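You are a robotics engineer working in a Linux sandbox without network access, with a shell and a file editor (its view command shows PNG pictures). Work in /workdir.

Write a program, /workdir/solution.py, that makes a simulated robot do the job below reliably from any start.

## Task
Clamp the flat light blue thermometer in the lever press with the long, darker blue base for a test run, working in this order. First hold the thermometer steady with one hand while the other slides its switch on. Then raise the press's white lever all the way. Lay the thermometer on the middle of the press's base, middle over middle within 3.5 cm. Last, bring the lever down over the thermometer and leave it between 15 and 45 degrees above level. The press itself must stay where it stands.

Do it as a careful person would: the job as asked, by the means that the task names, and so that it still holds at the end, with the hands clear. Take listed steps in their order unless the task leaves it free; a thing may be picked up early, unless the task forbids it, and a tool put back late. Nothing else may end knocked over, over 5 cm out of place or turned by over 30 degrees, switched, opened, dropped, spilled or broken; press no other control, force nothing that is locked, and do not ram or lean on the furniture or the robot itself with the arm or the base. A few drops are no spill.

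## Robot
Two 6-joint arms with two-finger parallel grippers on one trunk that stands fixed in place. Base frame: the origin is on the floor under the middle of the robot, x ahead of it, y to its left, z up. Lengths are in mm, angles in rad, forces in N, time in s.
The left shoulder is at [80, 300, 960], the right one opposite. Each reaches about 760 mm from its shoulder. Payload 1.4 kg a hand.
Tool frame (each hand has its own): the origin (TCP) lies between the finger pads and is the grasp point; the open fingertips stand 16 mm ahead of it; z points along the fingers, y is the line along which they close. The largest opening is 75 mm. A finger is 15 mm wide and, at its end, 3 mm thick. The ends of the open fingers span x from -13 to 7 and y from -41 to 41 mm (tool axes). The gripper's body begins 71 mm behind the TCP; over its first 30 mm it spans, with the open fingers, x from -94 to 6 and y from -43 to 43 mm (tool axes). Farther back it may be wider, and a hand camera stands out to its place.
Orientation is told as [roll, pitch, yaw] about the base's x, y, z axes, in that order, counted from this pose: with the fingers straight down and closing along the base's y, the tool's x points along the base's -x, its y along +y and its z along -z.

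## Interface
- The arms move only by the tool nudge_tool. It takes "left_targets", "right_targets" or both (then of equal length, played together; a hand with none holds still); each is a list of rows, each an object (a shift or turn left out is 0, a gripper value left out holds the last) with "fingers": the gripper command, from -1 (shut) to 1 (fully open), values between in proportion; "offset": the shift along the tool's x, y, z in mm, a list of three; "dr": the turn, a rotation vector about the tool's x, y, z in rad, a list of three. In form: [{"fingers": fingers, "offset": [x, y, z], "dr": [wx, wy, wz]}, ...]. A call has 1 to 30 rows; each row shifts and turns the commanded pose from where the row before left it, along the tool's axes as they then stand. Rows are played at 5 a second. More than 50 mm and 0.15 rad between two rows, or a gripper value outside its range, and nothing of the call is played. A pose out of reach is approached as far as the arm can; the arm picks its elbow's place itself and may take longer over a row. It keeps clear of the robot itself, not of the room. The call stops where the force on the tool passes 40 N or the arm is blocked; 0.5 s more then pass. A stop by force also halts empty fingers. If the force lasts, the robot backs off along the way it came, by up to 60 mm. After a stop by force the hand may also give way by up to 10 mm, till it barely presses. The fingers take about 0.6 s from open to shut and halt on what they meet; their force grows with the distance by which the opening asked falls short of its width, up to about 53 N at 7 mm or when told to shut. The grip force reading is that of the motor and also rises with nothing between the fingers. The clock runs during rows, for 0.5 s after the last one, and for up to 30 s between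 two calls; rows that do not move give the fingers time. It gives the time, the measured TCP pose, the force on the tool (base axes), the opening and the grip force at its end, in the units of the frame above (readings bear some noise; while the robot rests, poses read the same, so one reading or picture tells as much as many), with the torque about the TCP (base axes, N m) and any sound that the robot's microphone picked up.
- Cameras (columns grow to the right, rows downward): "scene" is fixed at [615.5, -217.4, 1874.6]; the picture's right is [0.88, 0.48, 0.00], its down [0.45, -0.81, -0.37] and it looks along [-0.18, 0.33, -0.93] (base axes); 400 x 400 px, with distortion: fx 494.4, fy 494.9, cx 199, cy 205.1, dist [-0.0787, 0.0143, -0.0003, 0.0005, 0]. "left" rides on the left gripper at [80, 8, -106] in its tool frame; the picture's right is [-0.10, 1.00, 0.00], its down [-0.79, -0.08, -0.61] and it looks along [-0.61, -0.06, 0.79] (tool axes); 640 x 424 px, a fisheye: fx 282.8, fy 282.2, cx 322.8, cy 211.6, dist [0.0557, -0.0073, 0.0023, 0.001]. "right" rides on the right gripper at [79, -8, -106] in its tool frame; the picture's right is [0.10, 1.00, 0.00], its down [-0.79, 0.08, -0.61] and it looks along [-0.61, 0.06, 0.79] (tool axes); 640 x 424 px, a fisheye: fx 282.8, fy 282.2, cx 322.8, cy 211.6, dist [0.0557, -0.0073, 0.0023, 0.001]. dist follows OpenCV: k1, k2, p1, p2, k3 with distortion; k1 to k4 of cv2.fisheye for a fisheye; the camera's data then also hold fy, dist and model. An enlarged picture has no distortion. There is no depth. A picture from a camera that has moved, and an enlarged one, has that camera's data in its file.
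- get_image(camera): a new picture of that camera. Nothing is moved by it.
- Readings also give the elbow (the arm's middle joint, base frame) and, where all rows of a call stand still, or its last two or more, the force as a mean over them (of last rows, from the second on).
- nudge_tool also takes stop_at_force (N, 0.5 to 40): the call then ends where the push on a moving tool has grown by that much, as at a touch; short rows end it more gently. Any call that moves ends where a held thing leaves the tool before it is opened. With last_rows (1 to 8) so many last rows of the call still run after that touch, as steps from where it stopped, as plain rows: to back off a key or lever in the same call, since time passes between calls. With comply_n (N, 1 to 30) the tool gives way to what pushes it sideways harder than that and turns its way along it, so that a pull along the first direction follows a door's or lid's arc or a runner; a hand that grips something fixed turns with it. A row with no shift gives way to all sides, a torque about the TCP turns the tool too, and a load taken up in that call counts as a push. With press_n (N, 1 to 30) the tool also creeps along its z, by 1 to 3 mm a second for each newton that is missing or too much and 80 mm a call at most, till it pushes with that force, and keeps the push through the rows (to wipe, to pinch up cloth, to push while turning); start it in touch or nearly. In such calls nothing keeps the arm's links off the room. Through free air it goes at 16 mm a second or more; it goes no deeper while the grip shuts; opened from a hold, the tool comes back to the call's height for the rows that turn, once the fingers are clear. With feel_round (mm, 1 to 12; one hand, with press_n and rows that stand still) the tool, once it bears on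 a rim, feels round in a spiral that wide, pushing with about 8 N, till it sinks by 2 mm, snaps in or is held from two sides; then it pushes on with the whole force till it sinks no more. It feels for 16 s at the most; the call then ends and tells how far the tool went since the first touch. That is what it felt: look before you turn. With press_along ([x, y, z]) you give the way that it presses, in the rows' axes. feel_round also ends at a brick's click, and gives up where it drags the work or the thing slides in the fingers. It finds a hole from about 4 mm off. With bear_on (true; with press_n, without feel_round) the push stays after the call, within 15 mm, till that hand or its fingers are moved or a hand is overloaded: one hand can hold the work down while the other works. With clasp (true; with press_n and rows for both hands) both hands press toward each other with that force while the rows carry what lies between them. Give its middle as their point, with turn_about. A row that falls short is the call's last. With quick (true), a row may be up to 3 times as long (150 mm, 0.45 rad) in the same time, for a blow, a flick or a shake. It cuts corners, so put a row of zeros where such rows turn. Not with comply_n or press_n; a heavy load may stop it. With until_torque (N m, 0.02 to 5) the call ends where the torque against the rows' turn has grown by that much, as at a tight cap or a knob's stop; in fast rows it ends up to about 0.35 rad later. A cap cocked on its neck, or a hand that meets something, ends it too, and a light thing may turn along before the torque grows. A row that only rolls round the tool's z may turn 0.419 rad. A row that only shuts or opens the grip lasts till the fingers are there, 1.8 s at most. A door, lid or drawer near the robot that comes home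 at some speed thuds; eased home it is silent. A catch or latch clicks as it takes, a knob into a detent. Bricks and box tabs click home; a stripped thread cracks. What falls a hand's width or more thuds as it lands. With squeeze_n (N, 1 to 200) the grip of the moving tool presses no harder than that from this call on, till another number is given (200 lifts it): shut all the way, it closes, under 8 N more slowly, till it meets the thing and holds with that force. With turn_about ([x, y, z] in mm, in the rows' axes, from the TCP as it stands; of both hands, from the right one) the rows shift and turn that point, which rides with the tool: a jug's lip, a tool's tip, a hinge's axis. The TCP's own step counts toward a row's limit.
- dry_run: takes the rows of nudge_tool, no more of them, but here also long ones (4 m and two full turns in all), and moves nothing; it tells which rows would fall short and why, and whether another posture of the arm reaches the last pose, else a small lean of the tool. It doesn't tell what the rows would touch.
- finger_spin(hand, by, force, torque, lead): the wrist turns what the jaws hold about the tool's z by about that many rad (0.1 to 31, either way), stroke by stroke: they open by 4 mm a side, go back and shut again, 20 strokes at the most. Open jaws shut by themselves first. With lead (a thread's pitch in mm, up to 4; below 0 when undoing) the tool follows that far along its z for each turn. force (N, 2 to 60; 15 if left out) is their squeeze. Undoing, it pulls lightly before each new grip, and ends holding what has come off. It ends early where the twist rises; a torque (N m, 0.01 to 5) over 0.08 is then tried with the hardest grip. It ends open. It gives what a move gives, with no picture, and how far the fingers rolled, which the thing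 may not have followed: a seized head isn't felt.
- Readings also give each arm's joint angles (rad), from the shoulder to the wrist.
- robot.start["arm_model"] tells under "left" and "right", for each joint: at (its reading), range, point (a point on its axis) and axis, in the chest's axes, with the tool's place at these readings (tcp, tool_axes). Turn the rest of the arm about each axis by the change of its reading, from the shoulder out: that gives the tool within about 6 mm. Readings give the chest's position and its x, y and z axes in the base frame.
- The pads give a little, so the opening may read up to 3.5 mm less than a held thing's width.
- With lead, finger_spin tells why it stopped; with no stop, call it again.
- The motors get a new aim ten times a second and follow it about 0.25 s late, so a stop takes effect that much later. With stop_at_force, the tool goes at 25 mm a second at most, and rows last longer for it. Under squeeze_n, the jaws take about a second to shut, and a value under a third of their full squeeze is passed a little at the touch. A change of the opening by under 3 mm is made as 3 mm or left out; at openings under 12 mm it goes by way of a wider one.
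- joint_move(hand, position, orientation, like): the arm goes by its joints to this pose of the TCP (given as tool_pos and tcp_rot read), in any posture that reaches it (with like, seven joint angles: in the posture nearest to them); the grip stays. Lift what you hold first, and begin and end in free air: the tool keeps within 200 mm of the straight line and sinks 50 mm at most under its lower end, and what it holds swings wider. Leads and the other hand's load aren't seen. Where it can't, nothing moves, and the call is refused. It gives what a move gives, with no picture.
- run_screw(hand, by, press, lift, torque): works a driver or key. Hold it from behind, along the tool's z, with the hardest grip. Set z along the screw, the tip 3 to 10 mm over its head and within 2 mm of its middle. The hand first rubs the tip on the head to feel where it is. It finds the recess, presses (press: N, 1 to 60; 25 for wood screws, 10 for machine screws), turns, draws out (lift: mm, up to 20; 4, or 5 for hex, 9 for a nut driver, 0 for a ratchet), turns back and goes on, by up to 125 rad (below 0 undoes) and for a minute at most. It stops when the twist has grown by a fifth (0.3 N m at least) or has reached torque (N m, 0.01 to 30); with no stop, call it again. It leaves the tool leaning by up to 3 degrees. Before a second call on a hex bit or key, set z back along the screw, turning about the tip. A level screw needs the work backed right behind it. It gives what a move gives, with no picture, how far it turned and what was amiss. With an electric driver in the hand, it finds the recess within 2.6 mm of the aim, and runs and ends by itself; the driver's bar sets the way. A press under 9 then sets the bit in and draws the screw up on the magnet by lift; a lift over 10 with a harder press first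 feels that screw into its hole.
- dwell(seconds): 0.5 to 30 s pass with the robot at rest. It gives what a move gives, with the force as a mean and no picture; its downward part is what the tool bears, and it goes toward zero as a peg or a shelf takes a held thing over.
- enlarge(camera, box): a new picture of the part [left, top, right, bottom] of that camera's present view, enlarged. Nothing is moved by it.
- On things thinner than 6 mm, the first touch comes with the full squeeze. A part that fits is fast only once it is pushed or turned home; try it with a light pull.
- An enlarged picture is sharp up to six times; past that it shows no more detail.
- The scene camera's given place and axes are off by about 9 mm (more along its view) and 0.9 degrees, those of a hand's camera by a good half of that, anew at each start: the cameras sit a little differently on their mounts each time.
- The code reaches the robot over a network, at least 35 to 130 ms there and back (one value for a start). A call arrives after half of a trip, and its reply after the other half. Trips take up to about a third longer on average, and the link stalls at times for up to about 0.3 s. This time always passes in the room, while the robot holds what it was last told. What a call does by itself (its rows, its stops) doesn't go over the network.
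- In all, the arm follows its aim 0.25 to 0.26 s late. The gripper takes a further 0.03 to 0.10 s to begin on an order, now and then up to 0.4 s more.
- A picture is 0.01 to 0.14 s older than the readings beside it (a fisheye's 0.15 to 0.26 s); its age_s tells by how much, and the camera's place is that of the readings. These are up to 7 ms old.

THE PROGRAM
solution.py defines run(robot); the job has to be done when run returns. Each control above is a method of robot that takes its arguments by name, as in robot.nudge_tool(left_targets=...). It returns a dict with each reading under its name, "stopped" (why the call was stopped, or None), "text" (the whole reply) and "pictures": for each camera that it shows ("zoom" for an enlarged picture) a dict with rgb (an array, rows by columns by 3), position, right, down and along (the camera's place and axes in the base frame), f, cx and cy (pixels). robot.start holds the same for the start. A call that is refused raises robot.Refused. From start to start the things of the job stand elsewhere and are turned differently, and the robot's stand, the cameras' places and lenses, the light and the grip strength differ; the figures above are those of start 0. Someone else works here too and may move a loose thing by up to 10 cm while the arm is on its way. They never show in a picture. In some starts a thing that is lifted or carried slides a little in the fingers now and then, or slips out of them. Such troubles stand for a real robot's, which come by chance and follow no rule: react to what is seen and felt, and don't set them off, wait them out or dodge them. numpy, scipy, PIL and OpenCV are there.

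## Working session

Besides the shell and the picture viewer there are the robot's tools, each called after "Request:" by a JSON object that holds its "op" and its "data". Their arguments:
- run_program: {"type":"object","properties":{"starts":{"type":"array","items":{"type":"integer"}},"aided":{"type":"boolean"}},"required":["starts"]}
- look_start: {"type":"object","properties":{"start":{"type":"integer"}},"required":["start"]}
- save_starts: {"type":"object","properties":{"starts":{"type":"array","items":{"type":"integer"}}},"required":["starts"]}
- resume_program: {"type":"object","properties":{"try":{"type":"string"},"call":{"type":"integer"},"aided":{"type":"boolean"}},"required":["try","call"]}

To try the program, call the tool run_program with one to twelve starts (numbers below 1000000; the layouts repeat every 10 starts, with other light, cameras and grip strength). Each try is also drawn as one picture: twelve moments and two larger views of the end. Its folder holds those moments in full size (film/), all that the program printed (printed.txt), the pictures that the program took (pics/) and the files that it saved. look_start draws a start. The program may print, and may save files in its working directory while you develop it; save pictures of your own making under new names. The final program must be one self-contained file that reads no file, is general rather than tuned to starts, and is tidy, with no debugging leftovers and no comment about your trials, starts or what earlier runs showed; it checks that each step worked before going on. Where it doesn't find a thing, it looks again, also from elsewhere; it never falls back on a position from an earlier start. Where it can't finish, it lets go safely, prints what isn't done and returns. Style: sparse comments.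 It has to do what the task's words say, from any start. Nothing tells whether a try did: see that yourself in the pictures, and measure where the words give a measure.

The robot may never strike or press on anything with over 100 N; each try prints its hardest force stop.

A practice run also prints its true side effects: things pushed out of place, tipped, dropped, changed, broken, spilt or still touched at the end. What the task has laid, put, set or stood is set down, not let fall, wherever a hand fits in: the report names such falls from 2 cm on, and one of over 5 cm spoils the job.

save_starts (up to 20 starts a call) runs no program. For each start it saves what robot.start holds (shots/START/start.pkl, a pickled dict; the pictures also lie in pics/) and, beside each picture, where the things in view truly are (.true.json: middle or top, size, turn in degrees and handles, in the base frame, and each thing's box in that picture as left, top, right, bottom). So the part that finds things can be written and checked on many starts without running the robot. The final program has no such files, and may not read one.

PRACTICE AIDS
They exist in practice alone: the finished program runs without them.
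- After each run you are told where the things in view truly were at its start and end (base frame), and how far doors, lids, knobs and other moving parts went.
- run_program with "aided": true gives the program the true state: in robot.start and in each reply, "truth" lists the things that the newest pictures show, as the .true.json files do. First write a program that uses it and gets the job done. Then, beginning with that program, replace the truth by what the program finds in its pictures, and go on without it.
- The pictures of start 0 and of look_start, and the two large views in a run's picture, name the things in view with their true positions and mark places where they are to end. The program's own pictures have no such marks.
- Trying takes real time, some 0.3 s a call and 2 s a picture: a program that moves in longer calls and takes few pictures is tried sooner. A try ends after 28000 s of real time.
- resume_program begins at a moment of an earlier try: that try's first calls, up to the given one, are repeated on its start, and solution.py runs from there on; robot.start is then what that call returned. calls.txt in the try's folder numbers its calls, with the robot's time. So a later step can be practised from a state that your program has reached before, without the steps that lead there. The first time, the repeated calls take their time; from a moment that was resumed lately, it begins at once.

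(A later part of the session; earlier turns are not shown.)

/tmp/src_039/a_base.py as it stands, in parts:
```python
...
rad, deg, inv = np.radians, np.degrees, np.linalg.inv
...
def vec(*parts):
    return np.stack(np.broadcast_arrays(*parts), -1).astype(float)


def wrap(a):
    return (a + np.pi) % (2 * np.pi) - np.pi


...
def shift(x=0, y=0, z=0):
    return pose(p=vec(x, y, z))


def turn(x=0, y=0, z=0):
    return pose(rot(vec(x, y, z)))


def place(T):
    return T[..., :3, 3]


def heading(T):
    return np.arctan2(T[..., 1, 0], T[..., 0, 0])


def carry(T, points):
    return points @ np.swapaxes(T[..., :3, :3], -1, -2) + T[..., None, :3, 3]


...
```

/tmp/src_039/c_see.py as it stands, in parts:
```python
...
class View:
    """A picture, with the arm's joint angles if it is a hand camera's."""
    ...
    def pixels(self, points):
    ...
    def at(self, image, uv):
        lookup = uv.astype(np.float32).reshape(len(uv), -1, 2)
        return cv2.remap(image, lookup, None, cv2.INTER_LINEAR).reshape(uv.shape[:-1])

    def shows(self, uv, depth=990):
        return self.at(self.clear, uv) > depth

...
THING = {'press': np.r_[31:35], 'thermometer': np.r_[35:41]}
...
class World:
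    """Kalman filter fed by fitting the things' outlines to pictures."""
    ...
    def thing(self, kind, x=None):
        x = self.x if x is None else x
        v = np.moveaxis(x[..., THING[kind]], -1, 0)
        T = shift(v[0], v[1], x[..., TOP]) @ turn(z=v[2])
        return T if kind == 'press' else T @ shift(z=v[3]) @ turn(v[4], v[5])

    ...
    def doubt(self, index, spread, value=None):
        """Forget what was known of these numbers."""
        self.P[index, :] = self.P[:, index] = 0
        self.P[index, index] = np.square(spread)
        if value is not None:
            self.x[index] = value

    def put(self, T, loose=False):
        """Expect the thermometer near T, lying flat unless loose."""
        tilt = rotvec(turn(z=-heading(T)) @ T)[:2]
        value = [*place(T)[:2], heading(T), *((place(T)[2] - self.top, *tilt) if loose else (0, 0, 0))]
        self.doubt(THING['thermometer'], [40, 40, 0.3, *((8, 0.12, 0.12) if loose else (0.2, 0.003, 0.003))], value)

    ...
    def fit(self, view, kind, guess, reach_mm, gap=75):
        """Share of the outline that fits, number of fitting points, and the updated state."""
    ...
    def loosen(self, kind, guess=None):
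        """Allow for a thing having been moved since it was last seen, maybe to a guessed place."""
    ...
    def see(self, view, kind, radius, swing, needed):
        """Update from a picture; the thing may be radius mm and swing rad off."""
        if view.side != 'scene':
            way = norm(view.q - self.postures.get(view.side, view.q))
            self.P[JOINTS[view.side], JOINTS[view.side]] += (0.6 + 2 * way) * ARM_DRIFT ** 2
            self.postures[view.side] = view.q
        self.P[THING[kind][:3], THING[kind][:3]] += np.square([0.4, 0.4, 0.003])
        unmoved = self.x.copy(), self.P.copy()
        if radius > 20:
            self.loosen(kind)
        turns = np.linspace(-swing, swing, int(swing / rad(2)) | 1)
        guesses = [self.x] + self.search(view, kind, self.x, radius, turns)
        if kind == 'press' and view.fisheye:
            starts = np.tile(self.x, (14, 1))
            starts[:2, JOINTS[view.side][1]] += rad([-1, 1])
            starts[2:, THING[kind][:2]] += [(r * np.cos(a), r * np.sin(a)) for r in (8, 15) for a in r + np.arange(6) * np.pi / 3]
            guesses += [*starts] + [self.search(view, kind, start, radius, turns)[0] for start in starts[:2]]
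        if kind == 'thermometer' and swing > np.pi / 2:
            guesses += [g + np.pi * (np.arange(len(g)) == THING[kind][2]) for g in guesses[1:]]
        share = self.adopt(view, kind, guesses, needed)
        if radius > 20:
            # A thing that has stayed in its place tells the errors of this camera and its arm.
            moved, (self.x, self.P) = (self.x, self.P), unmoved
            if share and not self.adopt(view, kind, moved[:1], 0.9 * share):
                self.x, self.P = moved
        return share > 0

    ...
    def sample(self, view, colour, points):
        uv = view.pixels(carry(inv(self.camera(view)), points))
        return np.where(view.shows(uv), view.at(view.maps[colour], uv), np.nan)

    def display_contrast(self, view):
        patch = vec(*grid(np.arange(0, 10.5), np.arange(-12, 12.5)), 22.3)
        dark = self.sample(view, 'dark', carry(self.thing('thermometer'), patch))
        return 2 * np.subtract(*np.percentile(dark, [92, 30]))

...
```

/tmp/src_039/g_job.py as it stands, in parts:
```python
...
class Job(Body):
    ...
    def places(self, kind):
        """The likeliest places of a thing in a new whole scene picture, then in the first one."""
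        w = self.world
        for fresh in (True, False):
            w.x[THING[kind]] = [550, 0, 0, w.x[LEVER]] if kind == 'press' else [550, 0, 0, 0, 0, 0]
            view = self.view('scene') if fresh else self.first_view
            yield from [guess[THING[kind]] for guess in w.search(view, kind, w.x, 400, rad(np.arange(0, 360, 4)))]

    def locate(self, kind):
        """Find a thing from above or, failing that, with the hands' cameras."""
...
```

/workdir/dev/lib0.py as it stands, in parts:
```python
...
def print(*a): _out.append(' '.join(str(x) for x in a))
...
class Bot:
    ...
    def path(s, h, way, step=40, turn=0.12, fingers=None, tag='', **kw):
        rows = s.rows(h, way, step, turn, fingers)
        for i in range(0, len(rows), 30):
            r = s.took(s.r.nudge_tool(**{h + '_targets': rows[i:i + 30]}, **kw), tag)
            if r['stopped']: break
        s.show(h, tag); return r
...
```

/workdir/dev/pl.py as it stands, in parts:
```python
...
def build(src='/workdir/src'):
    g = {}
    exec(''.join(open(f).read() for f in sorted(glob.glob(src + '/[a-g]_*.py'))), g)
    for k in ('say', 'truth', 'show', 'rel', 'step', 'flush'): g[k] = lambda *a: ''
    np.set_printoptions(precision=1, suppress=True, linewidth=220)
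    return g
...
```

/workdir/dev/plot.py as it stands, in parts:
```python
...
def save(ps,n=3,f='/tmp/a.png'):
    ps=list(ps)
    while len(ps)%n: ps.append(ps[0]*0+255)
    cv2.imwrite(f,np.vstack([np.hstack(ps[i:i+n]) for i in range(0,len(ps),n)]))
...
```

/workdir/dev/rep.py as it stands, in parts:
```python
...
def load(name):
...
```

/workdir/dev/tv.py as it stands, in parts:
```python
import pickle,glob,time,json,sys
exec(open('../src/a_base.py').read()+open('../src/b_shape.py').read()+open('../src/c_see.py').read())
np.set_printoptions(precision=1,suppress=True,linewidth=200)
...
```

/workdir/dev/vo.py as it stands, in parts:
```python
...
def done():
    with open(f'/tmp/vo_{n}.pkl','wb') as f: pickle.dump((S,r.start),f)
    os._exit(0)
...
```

```bash
cd /workdir && cat dev/mk.sh; cat dev/hook.py; cat dev/rep.py; cat dev/pl.py; ls runs/039_start327/pics | grep png | tr '\n' ' '; ls runs/039_start320/film
```

```text
cd /workdir; cat src/[a-g]_*.py dev/hook.py > solution.py; python -m py_compile solution.py


# ---- dev hooks
import pickle, time, traceback
np.set_printoptions(precision=1, suppress=True, linewidth=220)
OUT = []; LOGS = []; TRUTH = {}
def say(*a):
    if a[0] is not None: OUT.append(' '.join(str(round(float(x), 2)) if isinstance(x, (float, np.floating)) else str(x) for x in a))
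class Spy:
    def __init__(s, r): s.r = r; s.start = r.start; s.Refused = r.Refused; s.note('start', {}, r.start); s.n = 0; s.t = 0
    def note(s, k, kw, rep):
        LOGS.append((k, kw, rep))
        for t in rep.get('truth') or []: TRUTH[t['name']] = t
    def __getattr__(s, k):
        def f(**kw):
            rep = getattr(s.r, k)(**kw); s.note(k, kw, rep); s.n += 1; s.t = rep.get('t', s.t)
            if rep.get('stopped') or 'short by' in rep['text']: say('  !!', s.n, [l for l in rep['text'].split('\n') if 'short by' in l or 'stopped' in l])
            for l in rep['text'].split('\n'):
                if 'sound' in l or 'heard' in l: say('  sound', s.n, l)
            return rep
        return f
def truth(job=None, side=None):
    g = lambda n, k: TRUTH.get(n, {}).get(k)
    if not TRUTH: return ''
    t, p = 'bath thermometer', 'pill crusher'; I = lambda v: v if v is None else ' '.join(str(int(x)) for x in np.atleast_1d(v))
    return f"|T th {I(g(t,'centre'))} y{I(g(t,'yaw'))} t{g(t,'tilt')} sw{g(t+' switch','now')} pr {I(g(p,'centre'))} y{I(g(p,'yaw'))} t{g(p,'tilt')} L{g(p+' lever','now')}"
def show(G): return f'({G[0,3]:.0f},{G[1,3]:.0f},{G[2,3]:.0f} p{deg(np.arctan2(-G[0,2],-G[2,2])):.0f} r{deg(np.arcsin(G[1,2])):.0f}{"+" if G[0,0]>0 else "-"})'
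def rel(job, side, G): return ''
STEPS = []
def step(job, lifter, effort, most, angle, astray, drift, press, G, slip):
    R = deg(rotvec(inv(lever_frame(angle)) @ inv(press) @ job.tool(lifter) @ inv(G)))
    STEPS.append([effort, most, deg(angle), astray[0], astray[1], *drift, *R, norm(np.array(job.state[lifter + '_ft_force'])), norm(np.array(job.state[OTHER[lifter] + '_ft_force']))])
    STEPS[-1] += [TRUTH.get('pill crusher', {}).get('tilt', 0), TRUTH.get('pill crusher lever', {}).get('now', 0) - deg(angle), slip[0]]
    LOGS.append(('see', ('step', STEPS[-1]), {}))
def flush():
    if not STEPS: return None
    S = np.array(STEPS); STEPS.clear(); big = S[np.abs(S).argmax(0), np.arange(S.shape[1])]
    k = np.unique(np.linspace(0, len(S) - 1, 9).astype(int))
    return f"  n{len(S)} " + ' '.join(f'{a:.0f}:{e:.0f}' for e, a in S[k][:, [0, 2]]) + f' most {S[:,1].min():.0f} astray {big[3:5]} drift {big[5:8]} rot {big[8:11]} ft {big[11:13].round()} tilt {big[13]:.0f} dL {big[14]:.0f} slip {big[15]:.1f}'
_adopt = World.adopt; _fit = World.fit; _fits = []
def fit(s, *a):
    r = _fit(s, *a); _fits.append((round(float(r[0]), 2), int(r[1]))); return r
def adopt(s, view, kind, guesses, *a):
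    _fits.clear(); x0 = s.x.copy(); ok = _adopt(s, view, kind, guesses, *a); d = ''
    if kind != 'fingers':
        D = inv(s.relative(view, kind, x0)) @ s.relative(view, kind, s.x)
        d = f'moved {place(D)} {deg(rotvec(D))} at {place(s.thing(kind))} {deg(heading(s.thing(kind))):.1f} j{deg(s.x[LEVER]):.1f}'
    say('  see', sum(e[0] != 'see' for e in LOGS) - 1, view.side, kind[:5], bool(ok), max(_fits, key=lambda f: f[0] * f[1]), d); LOGS.append(('see', (view.side, kind, ok, s.relative(view, kind, s.x), s.joint(kind)), {})); return ok
World.fit = fit; World.adopt = adopt
_run = run
def run(robot):
    t0 = time.time()
    try: _run(Spy(robot))
    except BaseException: say(traceback.format_exc()); raise
    finally:
        say('real', time.time() - t0, 'cpu', time.process_time())
        open('out.txt', 'w').write('\n'.join(OUT) + '\n'); pickle.dump(LOGS, open('log.pkl', 'wb'))
"""Deterministic replay of a run's log with its own solution.py:  from rep import load"""
import pickle, glob, numpy as np
class Done(BaseException): pass
def load(name):
    d = glob.glob(f'/workdir/runs/{name}')[0]
    g = {}
    exec(open(d + '/solution.py').read().split('# ---- dev hooks')[0], g)
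    L = [e for e in pickle.load(open(d + '/log.pkl', 'rb')) if e[0] != 'see']
    TR = {t['name']: t for t in L[0][2].get('truth') or []}
    class Rep:
        start = L[0][2]; i = 0; log = L; truth = TR
        class Refused(Exception): pass
        def __getattr__(s, k):
            def f(**kw):
                s.i += 1
                if s.i >= len(L): raise Done
                assert L[s.i][0] == k, (s.i, k)
                for t in L[s.i][2].get('truth') or []: TR[t['name']] = t
                return L[s.i][2]
            return f
    for k in ('say', 'truth', 'show', 'rel', 'step', 'flush'): g[k] = lambda *a: ''
    np.set_printoptions(precision=1, suppress=True, linewidth=220)
    return g, Rep()
def play(g, r):
    try: g['run'](r)
    except Done: pass
import sys, glob, pickle, time, numpy as np
def build(src='/workdir/src'):
    g = {}
    exec(''.join(open(f).read() for f in sorted(glob.glob(src + '/[a-g]_*.py'))), g)
    for k in ('say', 'truth', 'show', 'rel', 'step', 'flush'): g[k] = lambda *a: ''
    np.set_printoptions(precision=1, suppress=True, linewidth=220)
    return g
PRESS = [(572,123,-22),(572,193,-64),(489,163,134),(555,36,13),(488,40,-72),(542,139,104),(541,2,29),(514,56,22),(609,78,35),(480,98,57)]
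BACK = [650,650,620,655,600,600,650,630,700,600]
def body(g, n, d=(0,0,0), out=0):
    class R: start = pickle.load(open(f'/workdir/shots/{n}/start.pkl', 'rb'))
    j = g['Job'](R()); w = j.world; x, y, a = np.add(PRESS[n % 10], d)
    w.x[30:35] = 880, x, y, np.radians(a), 0; w.x[35:38] = x - 50, -200, 0
    c = g['carry'](w.thing('press'), g['vec'](*g['grid']([-100, 100], [-40, 40]), 0)); j.front, j.back = c[:, 0].min(), c[:, 0].max() + 15
    for s in g['SIDES']:
        T = g['shift'](10, out * (1 if s == 'left' else -1), 150) @ g['pose'](p=g['place'](j.tool(s))) @ g['leaning'](0, np.radians(25))
        j.rest[s] = j.arms[s].solve(T)[0]
    return j
000_left.png 000_right.png 000_scene.png 004_scene.png 005_zoom.png 006_scene.png 007_zoom.png 008_scene.png 010_left.png 014_right.png 017_zoom.png 018_zoom.png 022_right.png 025_right.png 034_right.png 038_right.png 044_right.png 047_right.png 051_right.png 057_left.png 059_left.png 066_left.png 078_zoom.png 082_right.png 084_right.png 097_left.png 099_left.png 110_right.png 116_zoom.png 117_zoom.png 120_right.png 122_right.png 133_left.png 135_left.png 146_right.png 151_zoom.png 152_zoom.png 156_right.png 158_right.png 169_left.png 171_left.png 181_right.png 188_zoom.png 189_zoom.png 192_left.png 194_left.png 205_zoom.png 206_zoom.png 208_left.png 210_left.png 225_zoom.png 226_zoom.png 229_right.png 231_right.png 241_zoom.png 242_zoom.png 245_right.png 247_right.png 257_zoom.png 258_zoom.png 260_left.png 262_left.png 277_zoom.png 278_zoom.png 281_right.png 283_right.png 293_zoom.png 294_zoom.png 297_right.png 299_right.png 309_zoom.png 310_zoom.png 312_left.png 314_left.png 325_zoom.png 326_zoom.png 328_left.png 330_left.png 340_zoom.png 341_zoom.png 344_right.png 346_right.png 355_left.png 357_left.png 367_right.png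 373_zoom.png 374_zoom.png 377_left.png 379_left.png 392_zoom.png 393_zoom.png 396_right.png 398_right.png 408_zoom.png 409_zoom.png 00_0s.png
01_7s.png
02_28s.png
03_58s.png
04_82s.png
05_101s.png
06_128s.png
07_153s.png
08_182s.png
09_232s.png
10_282s.png
11_342s.png
```

```bash
cd /workdir && python - <<'E'
from PIL import Image
d='runs/039_start320/pics/'
ims=[Image.open(d+n+'.png') for n in ['086_left','088_left','101_right','104_right','115_left','126_left']]
W=Image.new('RGB',(1280,1272))
for i,im in enumerate(ims): W.paste(im,((i%2)*640,(i//2)*424))
W.save('/tmp/a320.png')
E
```

```text
(no output)
```

View /tmp/a320.png

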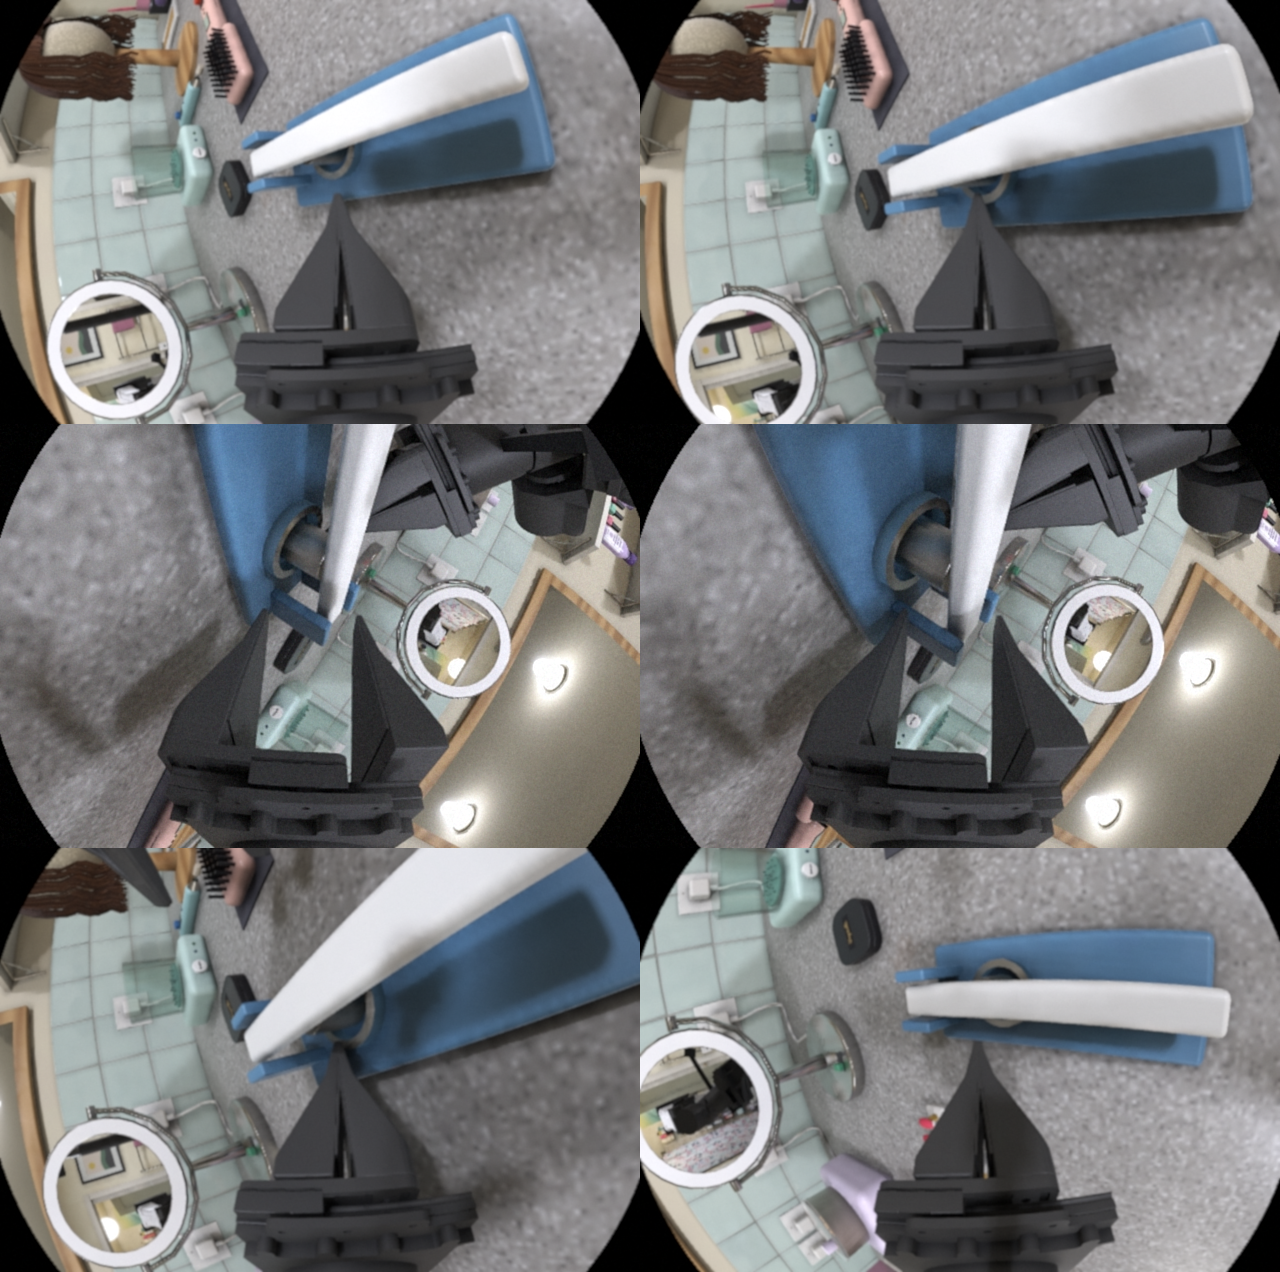

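```bash
cd /workdir && cat runs/039_start320/pics/005_zoom.json; echo; cat runs/039_start320/pics/010_left.json; echo; python - <<'E'
from PIL import Image
W=Image.new('RGB',(1280,1272))
for k,(d,ns) in enumerate([('runs/039_start320/pics/',['005_zoom','010_left','015_right']),('runs/039_start327/pics/',['005_zoom','010_left','084_right'])]):
    for i,n in enumerate(ns):
        im=Image.open(d+n+'.png'); print(im.size)
        if 'zoom' in n: im=im.resize((424,424))
        W.paste(im,(k*640,i*424))
W.save('/tmp/a320.png')
E
ls runs/*/log.pkl | wc -l; du -sh runs; df -h /workdir | tail -1
```

```text
{"position": [477.6, -69.4, 1913.3], "right": [0.98, 0.1989, 0.0], "down": [0.1966, -0.9686, -0.1524], "along": [-0.0303, 0.1494, -0.9883], "f": 1345.7, "cx": 49.1, "cy": 224.8, "age_s": 0.083}
{"position": [424.5, 231.3, 1078.3], "right": [0.849, 0.3651, 0.3819], "down": [-0.0829, -0.6219, 0.7787], "along": [0.5218, -0.6928, -0.4976], "f": 282.8, "cx": 322.8, "cy": 211.6, "fy": 282.2, "dist": [0.0557, -0.0073, 0.0023, 0.001], "model": "fisheye", "age_s": 0.23}
(400, 400)
(640, 424)
(640, 424)
(400, 400)
(640, 424)
(640, 424)
124
8.8G	runs
/dev/vda        252G   11G   71G  14% /
```

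View /tmp/a320.png

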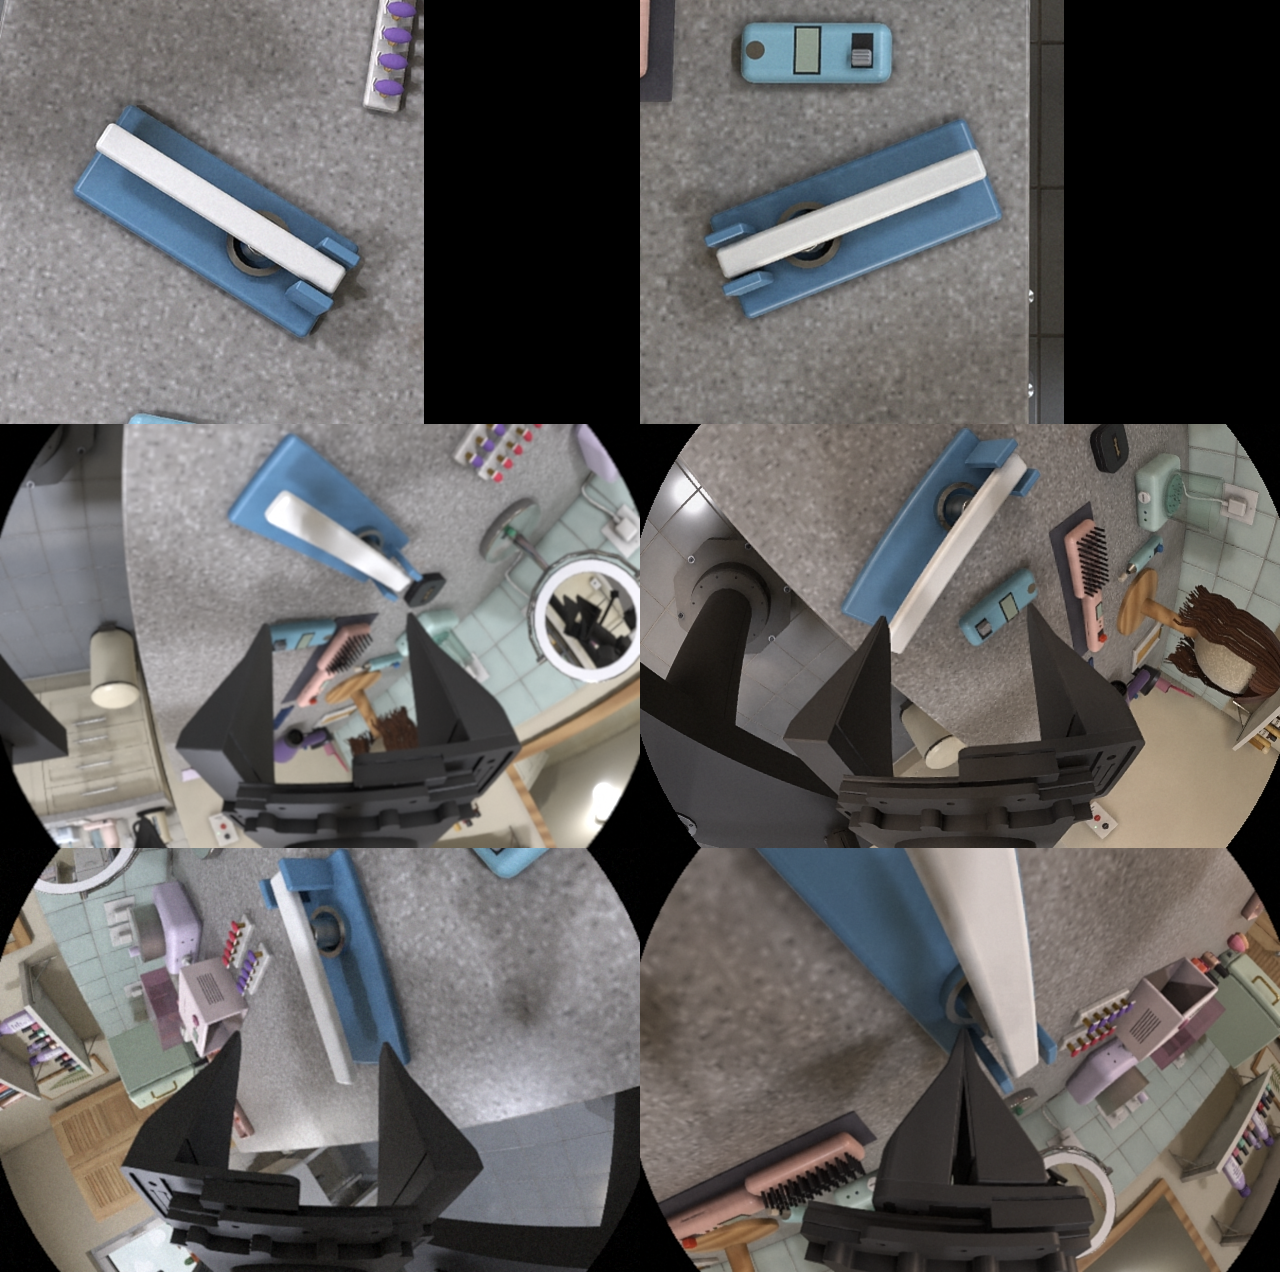

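```bash
cd /workdir && cat > dev/ring.py <<'E'
import sys, glob, pickle, numpy as np
sys.path.insert(0,'/workdir/dev'); from pl import build
g = build(); View, carry, inv, vec, rad, turn, parts, ray_entry = (g[k] for k in 'View carry inv vec rad turn parts ray_entry'.split())
a = rad(np.arange(0,360,10)); RING = vec(35+20*np.cos(a), 20*np.sin(a), 20)
rows=[]
for f in sorted(glob.glob('/workdir/runs/*/log.pkl'))[int(sys.argv[1])::2]:
    try: L = pickle.load(open(f,'rb'))
    except Exception: continue
    pic=None; n=0; done=set()
    for e in L:
        if e[0]!='see':
            n+=1
            if e[0] in('get_image','enlarge'): pic=list(e[2]['pictures'].values())[0]; pn=n
        elif len(e[1])==5 and e[1][1]=='press' and e[1][2] and pic is not None and pn not in done:
            done.add(pn)
            side,_,_,M,j=e[1]; v=View(pic)
            s=[]
            for t in (0,np.pi):
                uv=v.pixels(carry(M@turn(z=t),RING)); s.append(np.where(v.shows(uv), v.at(v.maps['blue'],uv), np.nan))
            d=s[1]-s[0]
            rows.append((f.split('/')[-2], pn, side, np.degrees(j), np.nan_to_num(d).mean(), np.nanpercentile(s[0],75) if np.isfinite(s[0]).any() else np.nan))
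pickle.dump(rows,open(f'/tmp/ring{sys.argv[1]}.pkl','wb'))
E
export OMP_NUM_THREADS=1; (python dev/ring.py 0 & python dev/ring.py 1; wait) 2>&1 | tail; python - <<'E'
import pickle, numpy as np
R=pickle.load(open('/tmp/ring0.pkl','rb'))+pickle.load(open('/tmp/ring1.pkl','rb'))
np.set_printoptions(precision=2,suppress=True)
for name,f in [('scene first',lambda r:r[2]=='scene' and r[1]<9),('scene down',lambda r:r[2]=='scene' and r[3]<8),('scene mid',lambda r:r[2]=='scene' and 8<r[3]<70),('scene up',lambda r:r[2]=='scene' and r[3]>70),('hand survey',lambda r:r[2]!='scene' and r[1]<16),('hand',lambda r:r[2]!='scene' and r[1]>=16)]:
    v=np.array([r[4] for r in R if f(r)]); print(name,len(v),np.percentile(v,[0,1,5,25,50,75,100]))
    print('   ',[(r[0],r[1],round(r[3]),round(float(r[4]),2)) for r in sorted([r for r in R if f(r)],key=lambda r:r[4])[:5]])
E
```

```text
Traceback (most recent call last):
  File "/workdir/dev/ring.py", line 11, in <module>
    if e[0]!='see':
       ~^^^
KeyError: 0
Traceback (most recent call last):
  File "/workdir/dev/ring.py", line 11, in <module>
    if e[0]!='see':
       ~^^^
KeyError: 0Traceback (most recent call last):
  File "<stdin>", line 2, in <module>
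FileNotFoundError: [Errno 2] No such file or directory: '/tmp/ring0.pkl'
```

```bash
cd /workdir && sed -i "s/    pic=None; n=0; done=set()/    if not isinstance(L,list) or not isinstance(L[0],tuple) or int(f.split('\/')[-2][:3])<18: continue\n    pic=None; n=0; done=set()/" dev/ring.py && export OMP_NUM_THREADS=1; (python dev/ring.py 0 & python dev/ring.py 1; wait) 2>&1 | tail; cat > dev/ring2.py <<'E'
import pickle, numpy as np
R=pickle.load(open('/tmp/ring0.pkl','rb'))+pickle.load(open('/tmp/ring1.pkl','rb'))
np.set_printoptions(precision=2,suppress=True)
for name,f in [('scene first',lambda r:r[2]=='scene' and r[1]<9),('scene down',lambda r:r[2]=='scene' and r[3]<8),('scene mid',lambda r:r[2]=='scene' and 8<r[3]<70),('scene up',lambda r:r[2]=='scene' and r[3]>70),('hand survey',lambda r:r[2]!='scene' and r[1]<16),('hand',lambda r:r[2]!='scene' and r[1]>=16)]:
    v=np.array([r[4] for r in R if f(r)]); print(name,len(v),np.percentile(v,[0,1,5,25,50,75,100]))
    print('   ',[(r[0],r[1],round(r[3]),round(float(r[4]),2)) for r in sorted([r for r in R if f(r)],key=lambda r:r[4])[:5]])
E
python dev/ring2.py
```

```text
scene first 94 [0.25 0.25 0.27 0.29 0.33 0.37 0.41]
    [('035_start270', 6, 0, 0.25), ('034_start270', 6, 0, 0.25), ('035_start274', 6, 0, 0.27), ('034_start274', 6, 0, 0.27), ('025_start201', 6, 0, 0.27)]
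scene down 177 [0.24 0.25 0.27 0.29 0.34 0.38 0.41]
    [('035_start270', 16, 0, 0.24), ('035_start270', 6, 0, 0.25), ('034_start270', 6, 0, 0.25), ('034_start274', 76, 0, 0.26), ('035_start274', 6, 0, 0.27)]
scene mid 326 [0.15 0.24 0.28 0.38 0.46 0.59 0.66]
    [('030_start254', 254, 31, 0.15), ('028_start232', 329, 33, 0.18), ('028_start230', 438, 32, 0.23), ('030_start232', 337, 34, 0.23), ('035_start289', 322, 33, 0.24)]
scene up 248 [-0.08 -0.03  0.08  0.44  0.59  0.61  0.66]
    [('034_start285', 297, 80, -0.08), ('034_start265', 491, 80, -0.05), ('034_start275', 301, 80, -0.04), ('035_start265', 355, 78, -0.03), ('029_start238', 216, 80, -0.0)]
hand survey 186 [0.07 0.12 0.2  0.23 0.31 0.38 0.49]
    [('027_start200', 14, 0, 0.07), ('026_start200', 14, 0, 0.1), ('026_start210', 14, 0, 0.12), ('038_start310', 11, 0, 0.18), ('034_start272', 11, 0, 0.18)]
hand 2284 [-0.43 -0.03  0.    0.01  0.18  0.29  0.65]
    [('034_start265', 678, 62, -0.43), ('034_start265', 646, 62, -0.25), ('027_start222', 276, 33, -0.24), ('034_start265', 595, 62, -0.17), ('027_start222', 237, 80, -0.14)]
```

```bash
cd /workdir && cat > dev/flip.py <<'E'
import sys, glob, pickle, numpy as np
sys.path.insert(0,'/workdir/dev'); from pl import build
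g = build(); View, carry, inv, vec, rad, turn, World, heading, place, THING = (g[k] for k in 'View carry inv vec rad turn World heading place THING'.split())
rows=[]
for f in sorted(glob.glob('/workdir/runs/*/log.pkl'))[int(sys.argv[1])::2]:
    if int(f.split('/')[-2][:3])<22: continue
    L = pickle.load(open(f,'rb'))
    pic=None; n=0; done=set(); press=None
    for e in L:
        if e[0]!='see':
            n+=1
            if e[0] in('get_image','enlarge'): pic=list(e[2]['pictures'].values())[0]; pn=n
        elif len(e[1])==5 and e[1][0]=='scene' and e[1][2] and pic is not None:
            side,kind,_,M,j=e[1]; v=View(pic); T=v.given@M
            if kind=='press': press=(T,j); continue
            if pn in done or press is None: continue
            done.add(pn); out=[]
            for t in (0,np.pi):
                w=World({},press[0][2,3]); w.switch=j
                w.x[31:35]=*place(press[0])[:2],heading(press[0]),press[1]; w.P[30,30]=4
                w.put(T@turn(z=t), T[2,3]>w.top+8)
                out+=w.fit(v,'thermometer',w.x.copy(),8)[:2]
            rows.append((f.split('/')[-2],pn,j,*out))
pickle.dump(rows,open(f'/tmp/flip{sys.argv[1]}.pkl','wb'))
E
export OMP_NUM_THREADS=1; (python dev/flip.py 0 & python dev/flip.py 1; wait) 2>&1 | tail; python - <<'E'
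import pickle, numpy as np
R=pickle.load(open('/tmp/flip0.pkl','rb'))+pickle.load(open('/tmp/flip1.pkl','rb'))
np.set_printoptions(precision=2,suppress=True)
A=np.array([r[3:] for r in R],float); P=[0,1,5,25,50,75,95,99,100]
print(len(A)); print('right',np.percentile(A[:,0],P)); print('flipped',np.percentile(A[:,2],P))
ratio=A[:,2]*A[:,3]/np.maximum(A[:,0]*A[:,1],1e-6); print('ratio',np.percentile(ratio,P))
for i in np.argsort(-ratio)[:8]: print(R[i])
E
```

```text
864
right [0.6  0.8  0.84 0.89 0.92 0.95 0.98 0.99 1.  ]
flipped [0.3  0.35 0.39 0.42 0.45 0.48 0.52 0.57 0.65]
ratio [0.12 0.16 0.19 0.22 0.24 0.26 0.32 0.37 0.5 ]
('031_start267', 276, 13, np.float64(0.6030534351145038), np.int64(79), np.float64(0.42424242424242425), np.int64(56))
('035_start240', 335, 13, np.float64(0.8636363636363636), np.int64(95), np.float64(0.6037735849056604), np.int64(64))
('030_start253', 391, 13, np.float64(0.95), np.int64(76), np.float64(0.5795454545454546), np.int64(51))
('028_start230', 394, 13, np.float64(0.9456521739130435), np.int64(87), np.float64(0.6455696202531646), np.int64(51))
('028_start238', 302, 13, np.float64(0.9518072289156626), np.int64(79), np.float64(0.5578947368421052), np.int64(53))
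('028_start237', 324, 13, np.float64(0.8823529411764706), np.int64(75), np.float64(0.5769230769230769), np.int64(45))
('028_start238', 303, 13, np.float64(0.9294117647058824), np.int64(79), np.float64(0.5473684210526316), np.int64(52))
('035_start287', 374, 13, np.float64(0.9375), np.int64(75), np.float64(0.5662650602409639), np.int64(47))
```

```bash
cd /workdir && python - <<'E'
import sys; sys.path.insert(0,'/workdir/dev'); from sub import sub
sub('c_see.py', """        if radius > 20:
            self.loosen(kind)
""", """        if radius > 20:
            self.loosen(kind)
            self.doubt(THING[kind][2], max(swing, 0.3))
""", """            # A thing that has stayed in its place tells the errors of this camera and its arm.
            moved, (self.x, self.P) = (self.x, self.P), unmoved
""", """            backwards = kind == 'press' and self.ring_contrast(view) < -0.1
            moved, (self.x, self.P) = (self.x, self.P), unmoved
            if backwards:
                return False
            # A thing that has stayed in its place tells the errors of this camera and its arm.
""", """    def display_contrast(self, view):
""", """    def ring_contrast(self, view):
        \"\"\"The press's outline is much the same both ways round; the grey ring tells the hinge's end.\"\"\"
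        ring = place(shift(35, 0, 20) @ turn(z=rad(np.arange(0, 360, 10))) @ shift(20))
        here, opposite = (self.sample(view, 'blue', carry(self.thing('press') @ turn(z=a), ring)) for a in (0, np.pi))
        return np.nan_to_num(opposite - here).mean()

    def display_contrast(self, view):
""")
E
cat > dev/surv.py <<'E'
import sys, glob, json, pickle, os, numpy as np
from PIL import Image
sys.path.insert(0,'/workdir/dev'); from pl import build, PRESS
g = build(sys.argv[2] if len(sys.argv)>2 else '/workdir/src'); View, deg, heading, place, wrap = (g[k] for k in 'View deg heading place wrap'.split())
def pic(f):
    p=json.load(open(f+'.json')); p['rgb']=np.array(Image.open(f+'.png').convert('RGB')); return p
for d in sorted(glob.glob('/workdir/runs/'+sys.argv[1])):
    n=int(d.split('start')[1])
    if not os.path.exists(d+'/pics/005_zoom.png'): continue
    class R:
        start = pickle.load(open(f'/workdir/shots/{n%10}/start.pkl', 'rb')); zooms=0
        def get_image(s,camera): return {'pictures':{'scene':pic(d+'/pics/004_scene')}}
        def enlarge(s,camera,box): R.zooms+=1; return {'pictures':{'zoom':pic(d+'/pics/005_zoom')}}
    R.start['pictures']['scene']=pic(d+'/pics/000_scene')
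    j=g['Job'](R()); j.park=lambda s:None; j.balls=lambda s:(np.zeros((0,3)),np.zeros(0)); w=j.world
    G=[round(float(deg(wrap(x[2]-np.radians(PRESS[n%10][2]))))) for x,_ in zip(j.places('press'),range(3))]
    w.x[31:35]=0
    try: j.locate('press')
    except Exception as e: print('EXC',e)
    err=deg(wrap(heading(w.thing('press'))-np.radians(PRESS[n%10][2])))
    print(d.split('/')[-1],G,'zooms',R.zooms,'err %.1f'%err,place(w.thing('press'))[:2]-PRESS[n%10][:2], 'BAD' if abs(err)>4 else '')
E
export OMP_NUM_THREADS=1; python dev/surv.py '039_start32[07]' /tmp/src_039; (python dev/surv.py '039_*' > /tmp/s1.txt & python dev/surv.py '03[4-6]_*' > /tmp/s2.txt; wait); cat /tmp/s1.txt /tmp/s2.txt
```

```text
039_start320 [-178, 2, -6] zooms 1 err -179.3 [-16.   -1.5] BAD
039_start327 [178, -2, 170] zooms 1 err 179.3 [10.4 -3.4] BAD
039_start320 [-178, 2, -6] zooms 2 err 0.7 [-5.8 -3.3] 
039_start321 [0, -180, -172] zooms 1 err -0.4 [8.2 2.9] 
039_start322 [2, -178, 174] zooms 1 err 0.3 [12.8 -3.3] 
039_start323 [-1, 179, 7] zooms 1 err 0.0 [-5.9  0.4] 
039_start324 [0, -180, -8] zooms 1 err -0.8 [-1.5 -8.7] 
039_start325 [0, -180, -8] zooms 1 err -0.1 [0.9 5.8] 
039_start326 [-1, 179, 171] zooms 1 err -0.5 [-4.5 -6.6] 
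039_start327 [178, -2, 170] zooms 2 err -0.7 [ 5.7 -3.3] 
039_start328 [-3, -179, 9] zooms 1 err -0.6 [5.8 9.7] 
039_start329 [-1, 179, 171] zooms 1 err -0.1 [-10.5  -0.1] 
034_start240 [-2, 178, 6] zooms 1 err -1.2 [28.2 -8.5] 
034_start265 [0, -180, -8] zooms 1 err 0.2 [ 8.  -2.2] 
034_start270 [2, -178, -170] zooms 1 err 0.2 [-10.4   0.8] 
034_start272 [2, 178, 10] zooms 1 err 0.1 [ 6.3 -2.4] 
034_start274 [0, -180, -8] zooms 1 err -0.7 [-7.5 -2.9] 
034_start275 [0, -180, 8] zooms 1 err 0.5 [-5.7 -5.6] 
034_start282 [-2, 178, -174] zooms 1 err -0.1 [-10.4  -4.3] 
034_start285 [0, -180, 8] zooms 1 err -0.2 [ 2.3 -5.5] 
035_start240 [-2, 178, 6] zooms 1 err -1.3 [28.1 -7.9] 
035_start265 [0, -180, -8] zooms 1 err 0.2 [ 8.3 -2.4] 
035_start270 [2, -178, -170] zooms 1 err 0.2 [-10.3   0.9] 
035_start274 [0, -180, -8] zooms 1 err -0.7 [-6.9 -3. ] 
035_start286 [-1, 179, -9] zooms 1 err -0.3 [-10.3  -9.4] 
035_start287 [-2, 178, -170] zooms 1 err -0.2 [13.8 -3.3] 
035_start288 [-3, -179, -175] zooms 1 err -0.9 [ 7.1 -2.6] 
035_start289 [-1, 179, 7] zooms 1 err -0.1 [2.  8.7] 
036_start300 [2, -178, 174] zooms 1 err 0.5 [ 8.7 -0.6] 
036_start301 [0, -180, -172] zooms 1 err -0.3 [ 13.4 -14.5] 
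036_start302 [-2, 178, 6] zooms 1 err -1.1 [ -3.3 -14.8] 
036_start303 [-1, 179, 171] zooms 1 err 0.2 [-1.1  2.4] 
036_start304 [0, -180, -8] zooms 1 err -0.3 [-4.3  0.7] 
036_start305 [0, -180, 8] zooms 1 err -0.5 [-5.4 -2.2] 
036_start306 [-1, 179, 171] zooms 1 err 0.4 [  0.2 -10.6] 
036_start307 [-2, 178, 170] zooms 1 err -0.5 [ 3.8 -0.6] 
036_start308 [1, -179, -7] zooms 1 err -0.3 [11.9 10.2] 
036_start309 [-1, 179, -173] zooms 1 err -0.6 [ 4.4 -6.1] 
```

```bash
cd /workdir && sh dev/mk.sh && cat dev/st.py dev/sum.py; for s in 321 322 323 324 325 326 328 329; do echo $s $(grep -c joint_move runs/039_start$s/calls.txt) $(cat runs/039_start$s/printed.txt); done
```

```text
import sys,glob,re,numpy as np
for d in sorted(sum((glob.glob(f'/workdir/runs/{r}*') for r in sys.argv[1].split(',')),[])):
    if len(sys.argv)>2 and d.split('start')[-1] not in sys.argv[2].split(','): continue
    txt=open(d+'/out.txt').read(); 
    for b in txt.split('\nSTROKE ')[1:]:
        L=b.split('\n'); pl=re.search(r'\[(.*?)\]',L[0]).group(1); a0=float(L[0].split()[0])
        hold=[l for l in L if l.startswith('  hold')]; n=[l for l in L if re.match(r'  n\d',l)]; end=[l for l in L if l.startswith(('  END','FAILED'))]
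        tag=d.split('/')[-1].replace('_start','/')
        if not n or not hold or not end: print(tag,f'{a0:.0f}>{pl}', end and end[0].split('|')[0][:50]); continue
        P=lambda l:np.array(re.search(r'pr (-?\d+) (-?\d+) -?\d+ y(-?\d+)',l).groups(),float) if ' pr ' in l else np.zeros(3)
        p0,p1=P(hold[0]),P(end[0]); c,s=np.cos(np.radians(p0[2])),np.sin(np.radians(p0[2])); D=p1-p0
        h=[float(v) for v in re.search(r'\[(.*?)\]',hold[0]).group(1).split()][3:]
        E=[(float(a),float(e)) for a,e in re.findall(r'(-?\d+):(\d+)',n[0])]; mov=[e for (a,e),(b_,_) in zip(E[1:],E) if abs(a-b_)>2] or [0]
        print(tag,f'{a0:.0f}>{pl} at {h[0]:.0f},{h[1]:.0f} eff {np.median(mov):.0f}/{max(e for a,e in E):.0f}/{re.search(r"most (\d+)",n[0]).group(1)} to {E[-1][0]:.0f} tilt {re.search(r"tilt (-?\d+)",n[0]).group(1)} d {c*D[0]+s*D[1]:.0f},{c*D[1]-s*D[0]:.0f},{D[2]:.0f}', re.search(r'gz (\[.*?\])',L[0]).group(1).replace('0.','.').replace('  ',' '), '!!'*any('!!' in l for l in L), end[0][7:].split('|')[0][-16:] if end[0][0]=='F' else '')
import sys,glob,re
for d in sorted(glob.glob(f'/workdir/runs/{sys.argv[1]}*')):
    if len(sys.argv)>3 and d.split('start')[-1] not in sys.argv[3].split(','): continue
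    L=open(d+'/out.txt').read().split('\n'); mode=sys.argv[2] if len(sys.argv)>2 else 'short'
    print('==',d.split('/')[-1],[l for l in L if l.startswith('real')][0], 'legs',sum(l.startswith('LEG') for l in L),'sw',sum(l.startswith('SWITCH') for l in L),'strokes',sum(l.startswith('STROKE') for l in L),'blind',sum(' False' in l and l.startswith('  see') for l in L),open(d+'/printed.txt').read().strip()[-200:])
    for l in L:
        if l.startswith('  see') and mode!='see': continue
        if mode in('all','see'): print(l[:210])
        elif l.startswith(('FAILED','  !!','  sound','Trace','  File')) or 'Error' in l: print(l[:230])
        elif mode=='lever' and l.startswith(('STROKE','  n','  END')): print(re.sub(r'th .* pr ','',l)[:190])
        elif mode=='th' and l.startswith(('LEG','SWITCH','  touch','  pinch','  display','  hover','  down')): print(l.split(' pr ')[0][:150])
321 2
322 3
323 3
324 3
325 5
326 5
328 3
329 4
```

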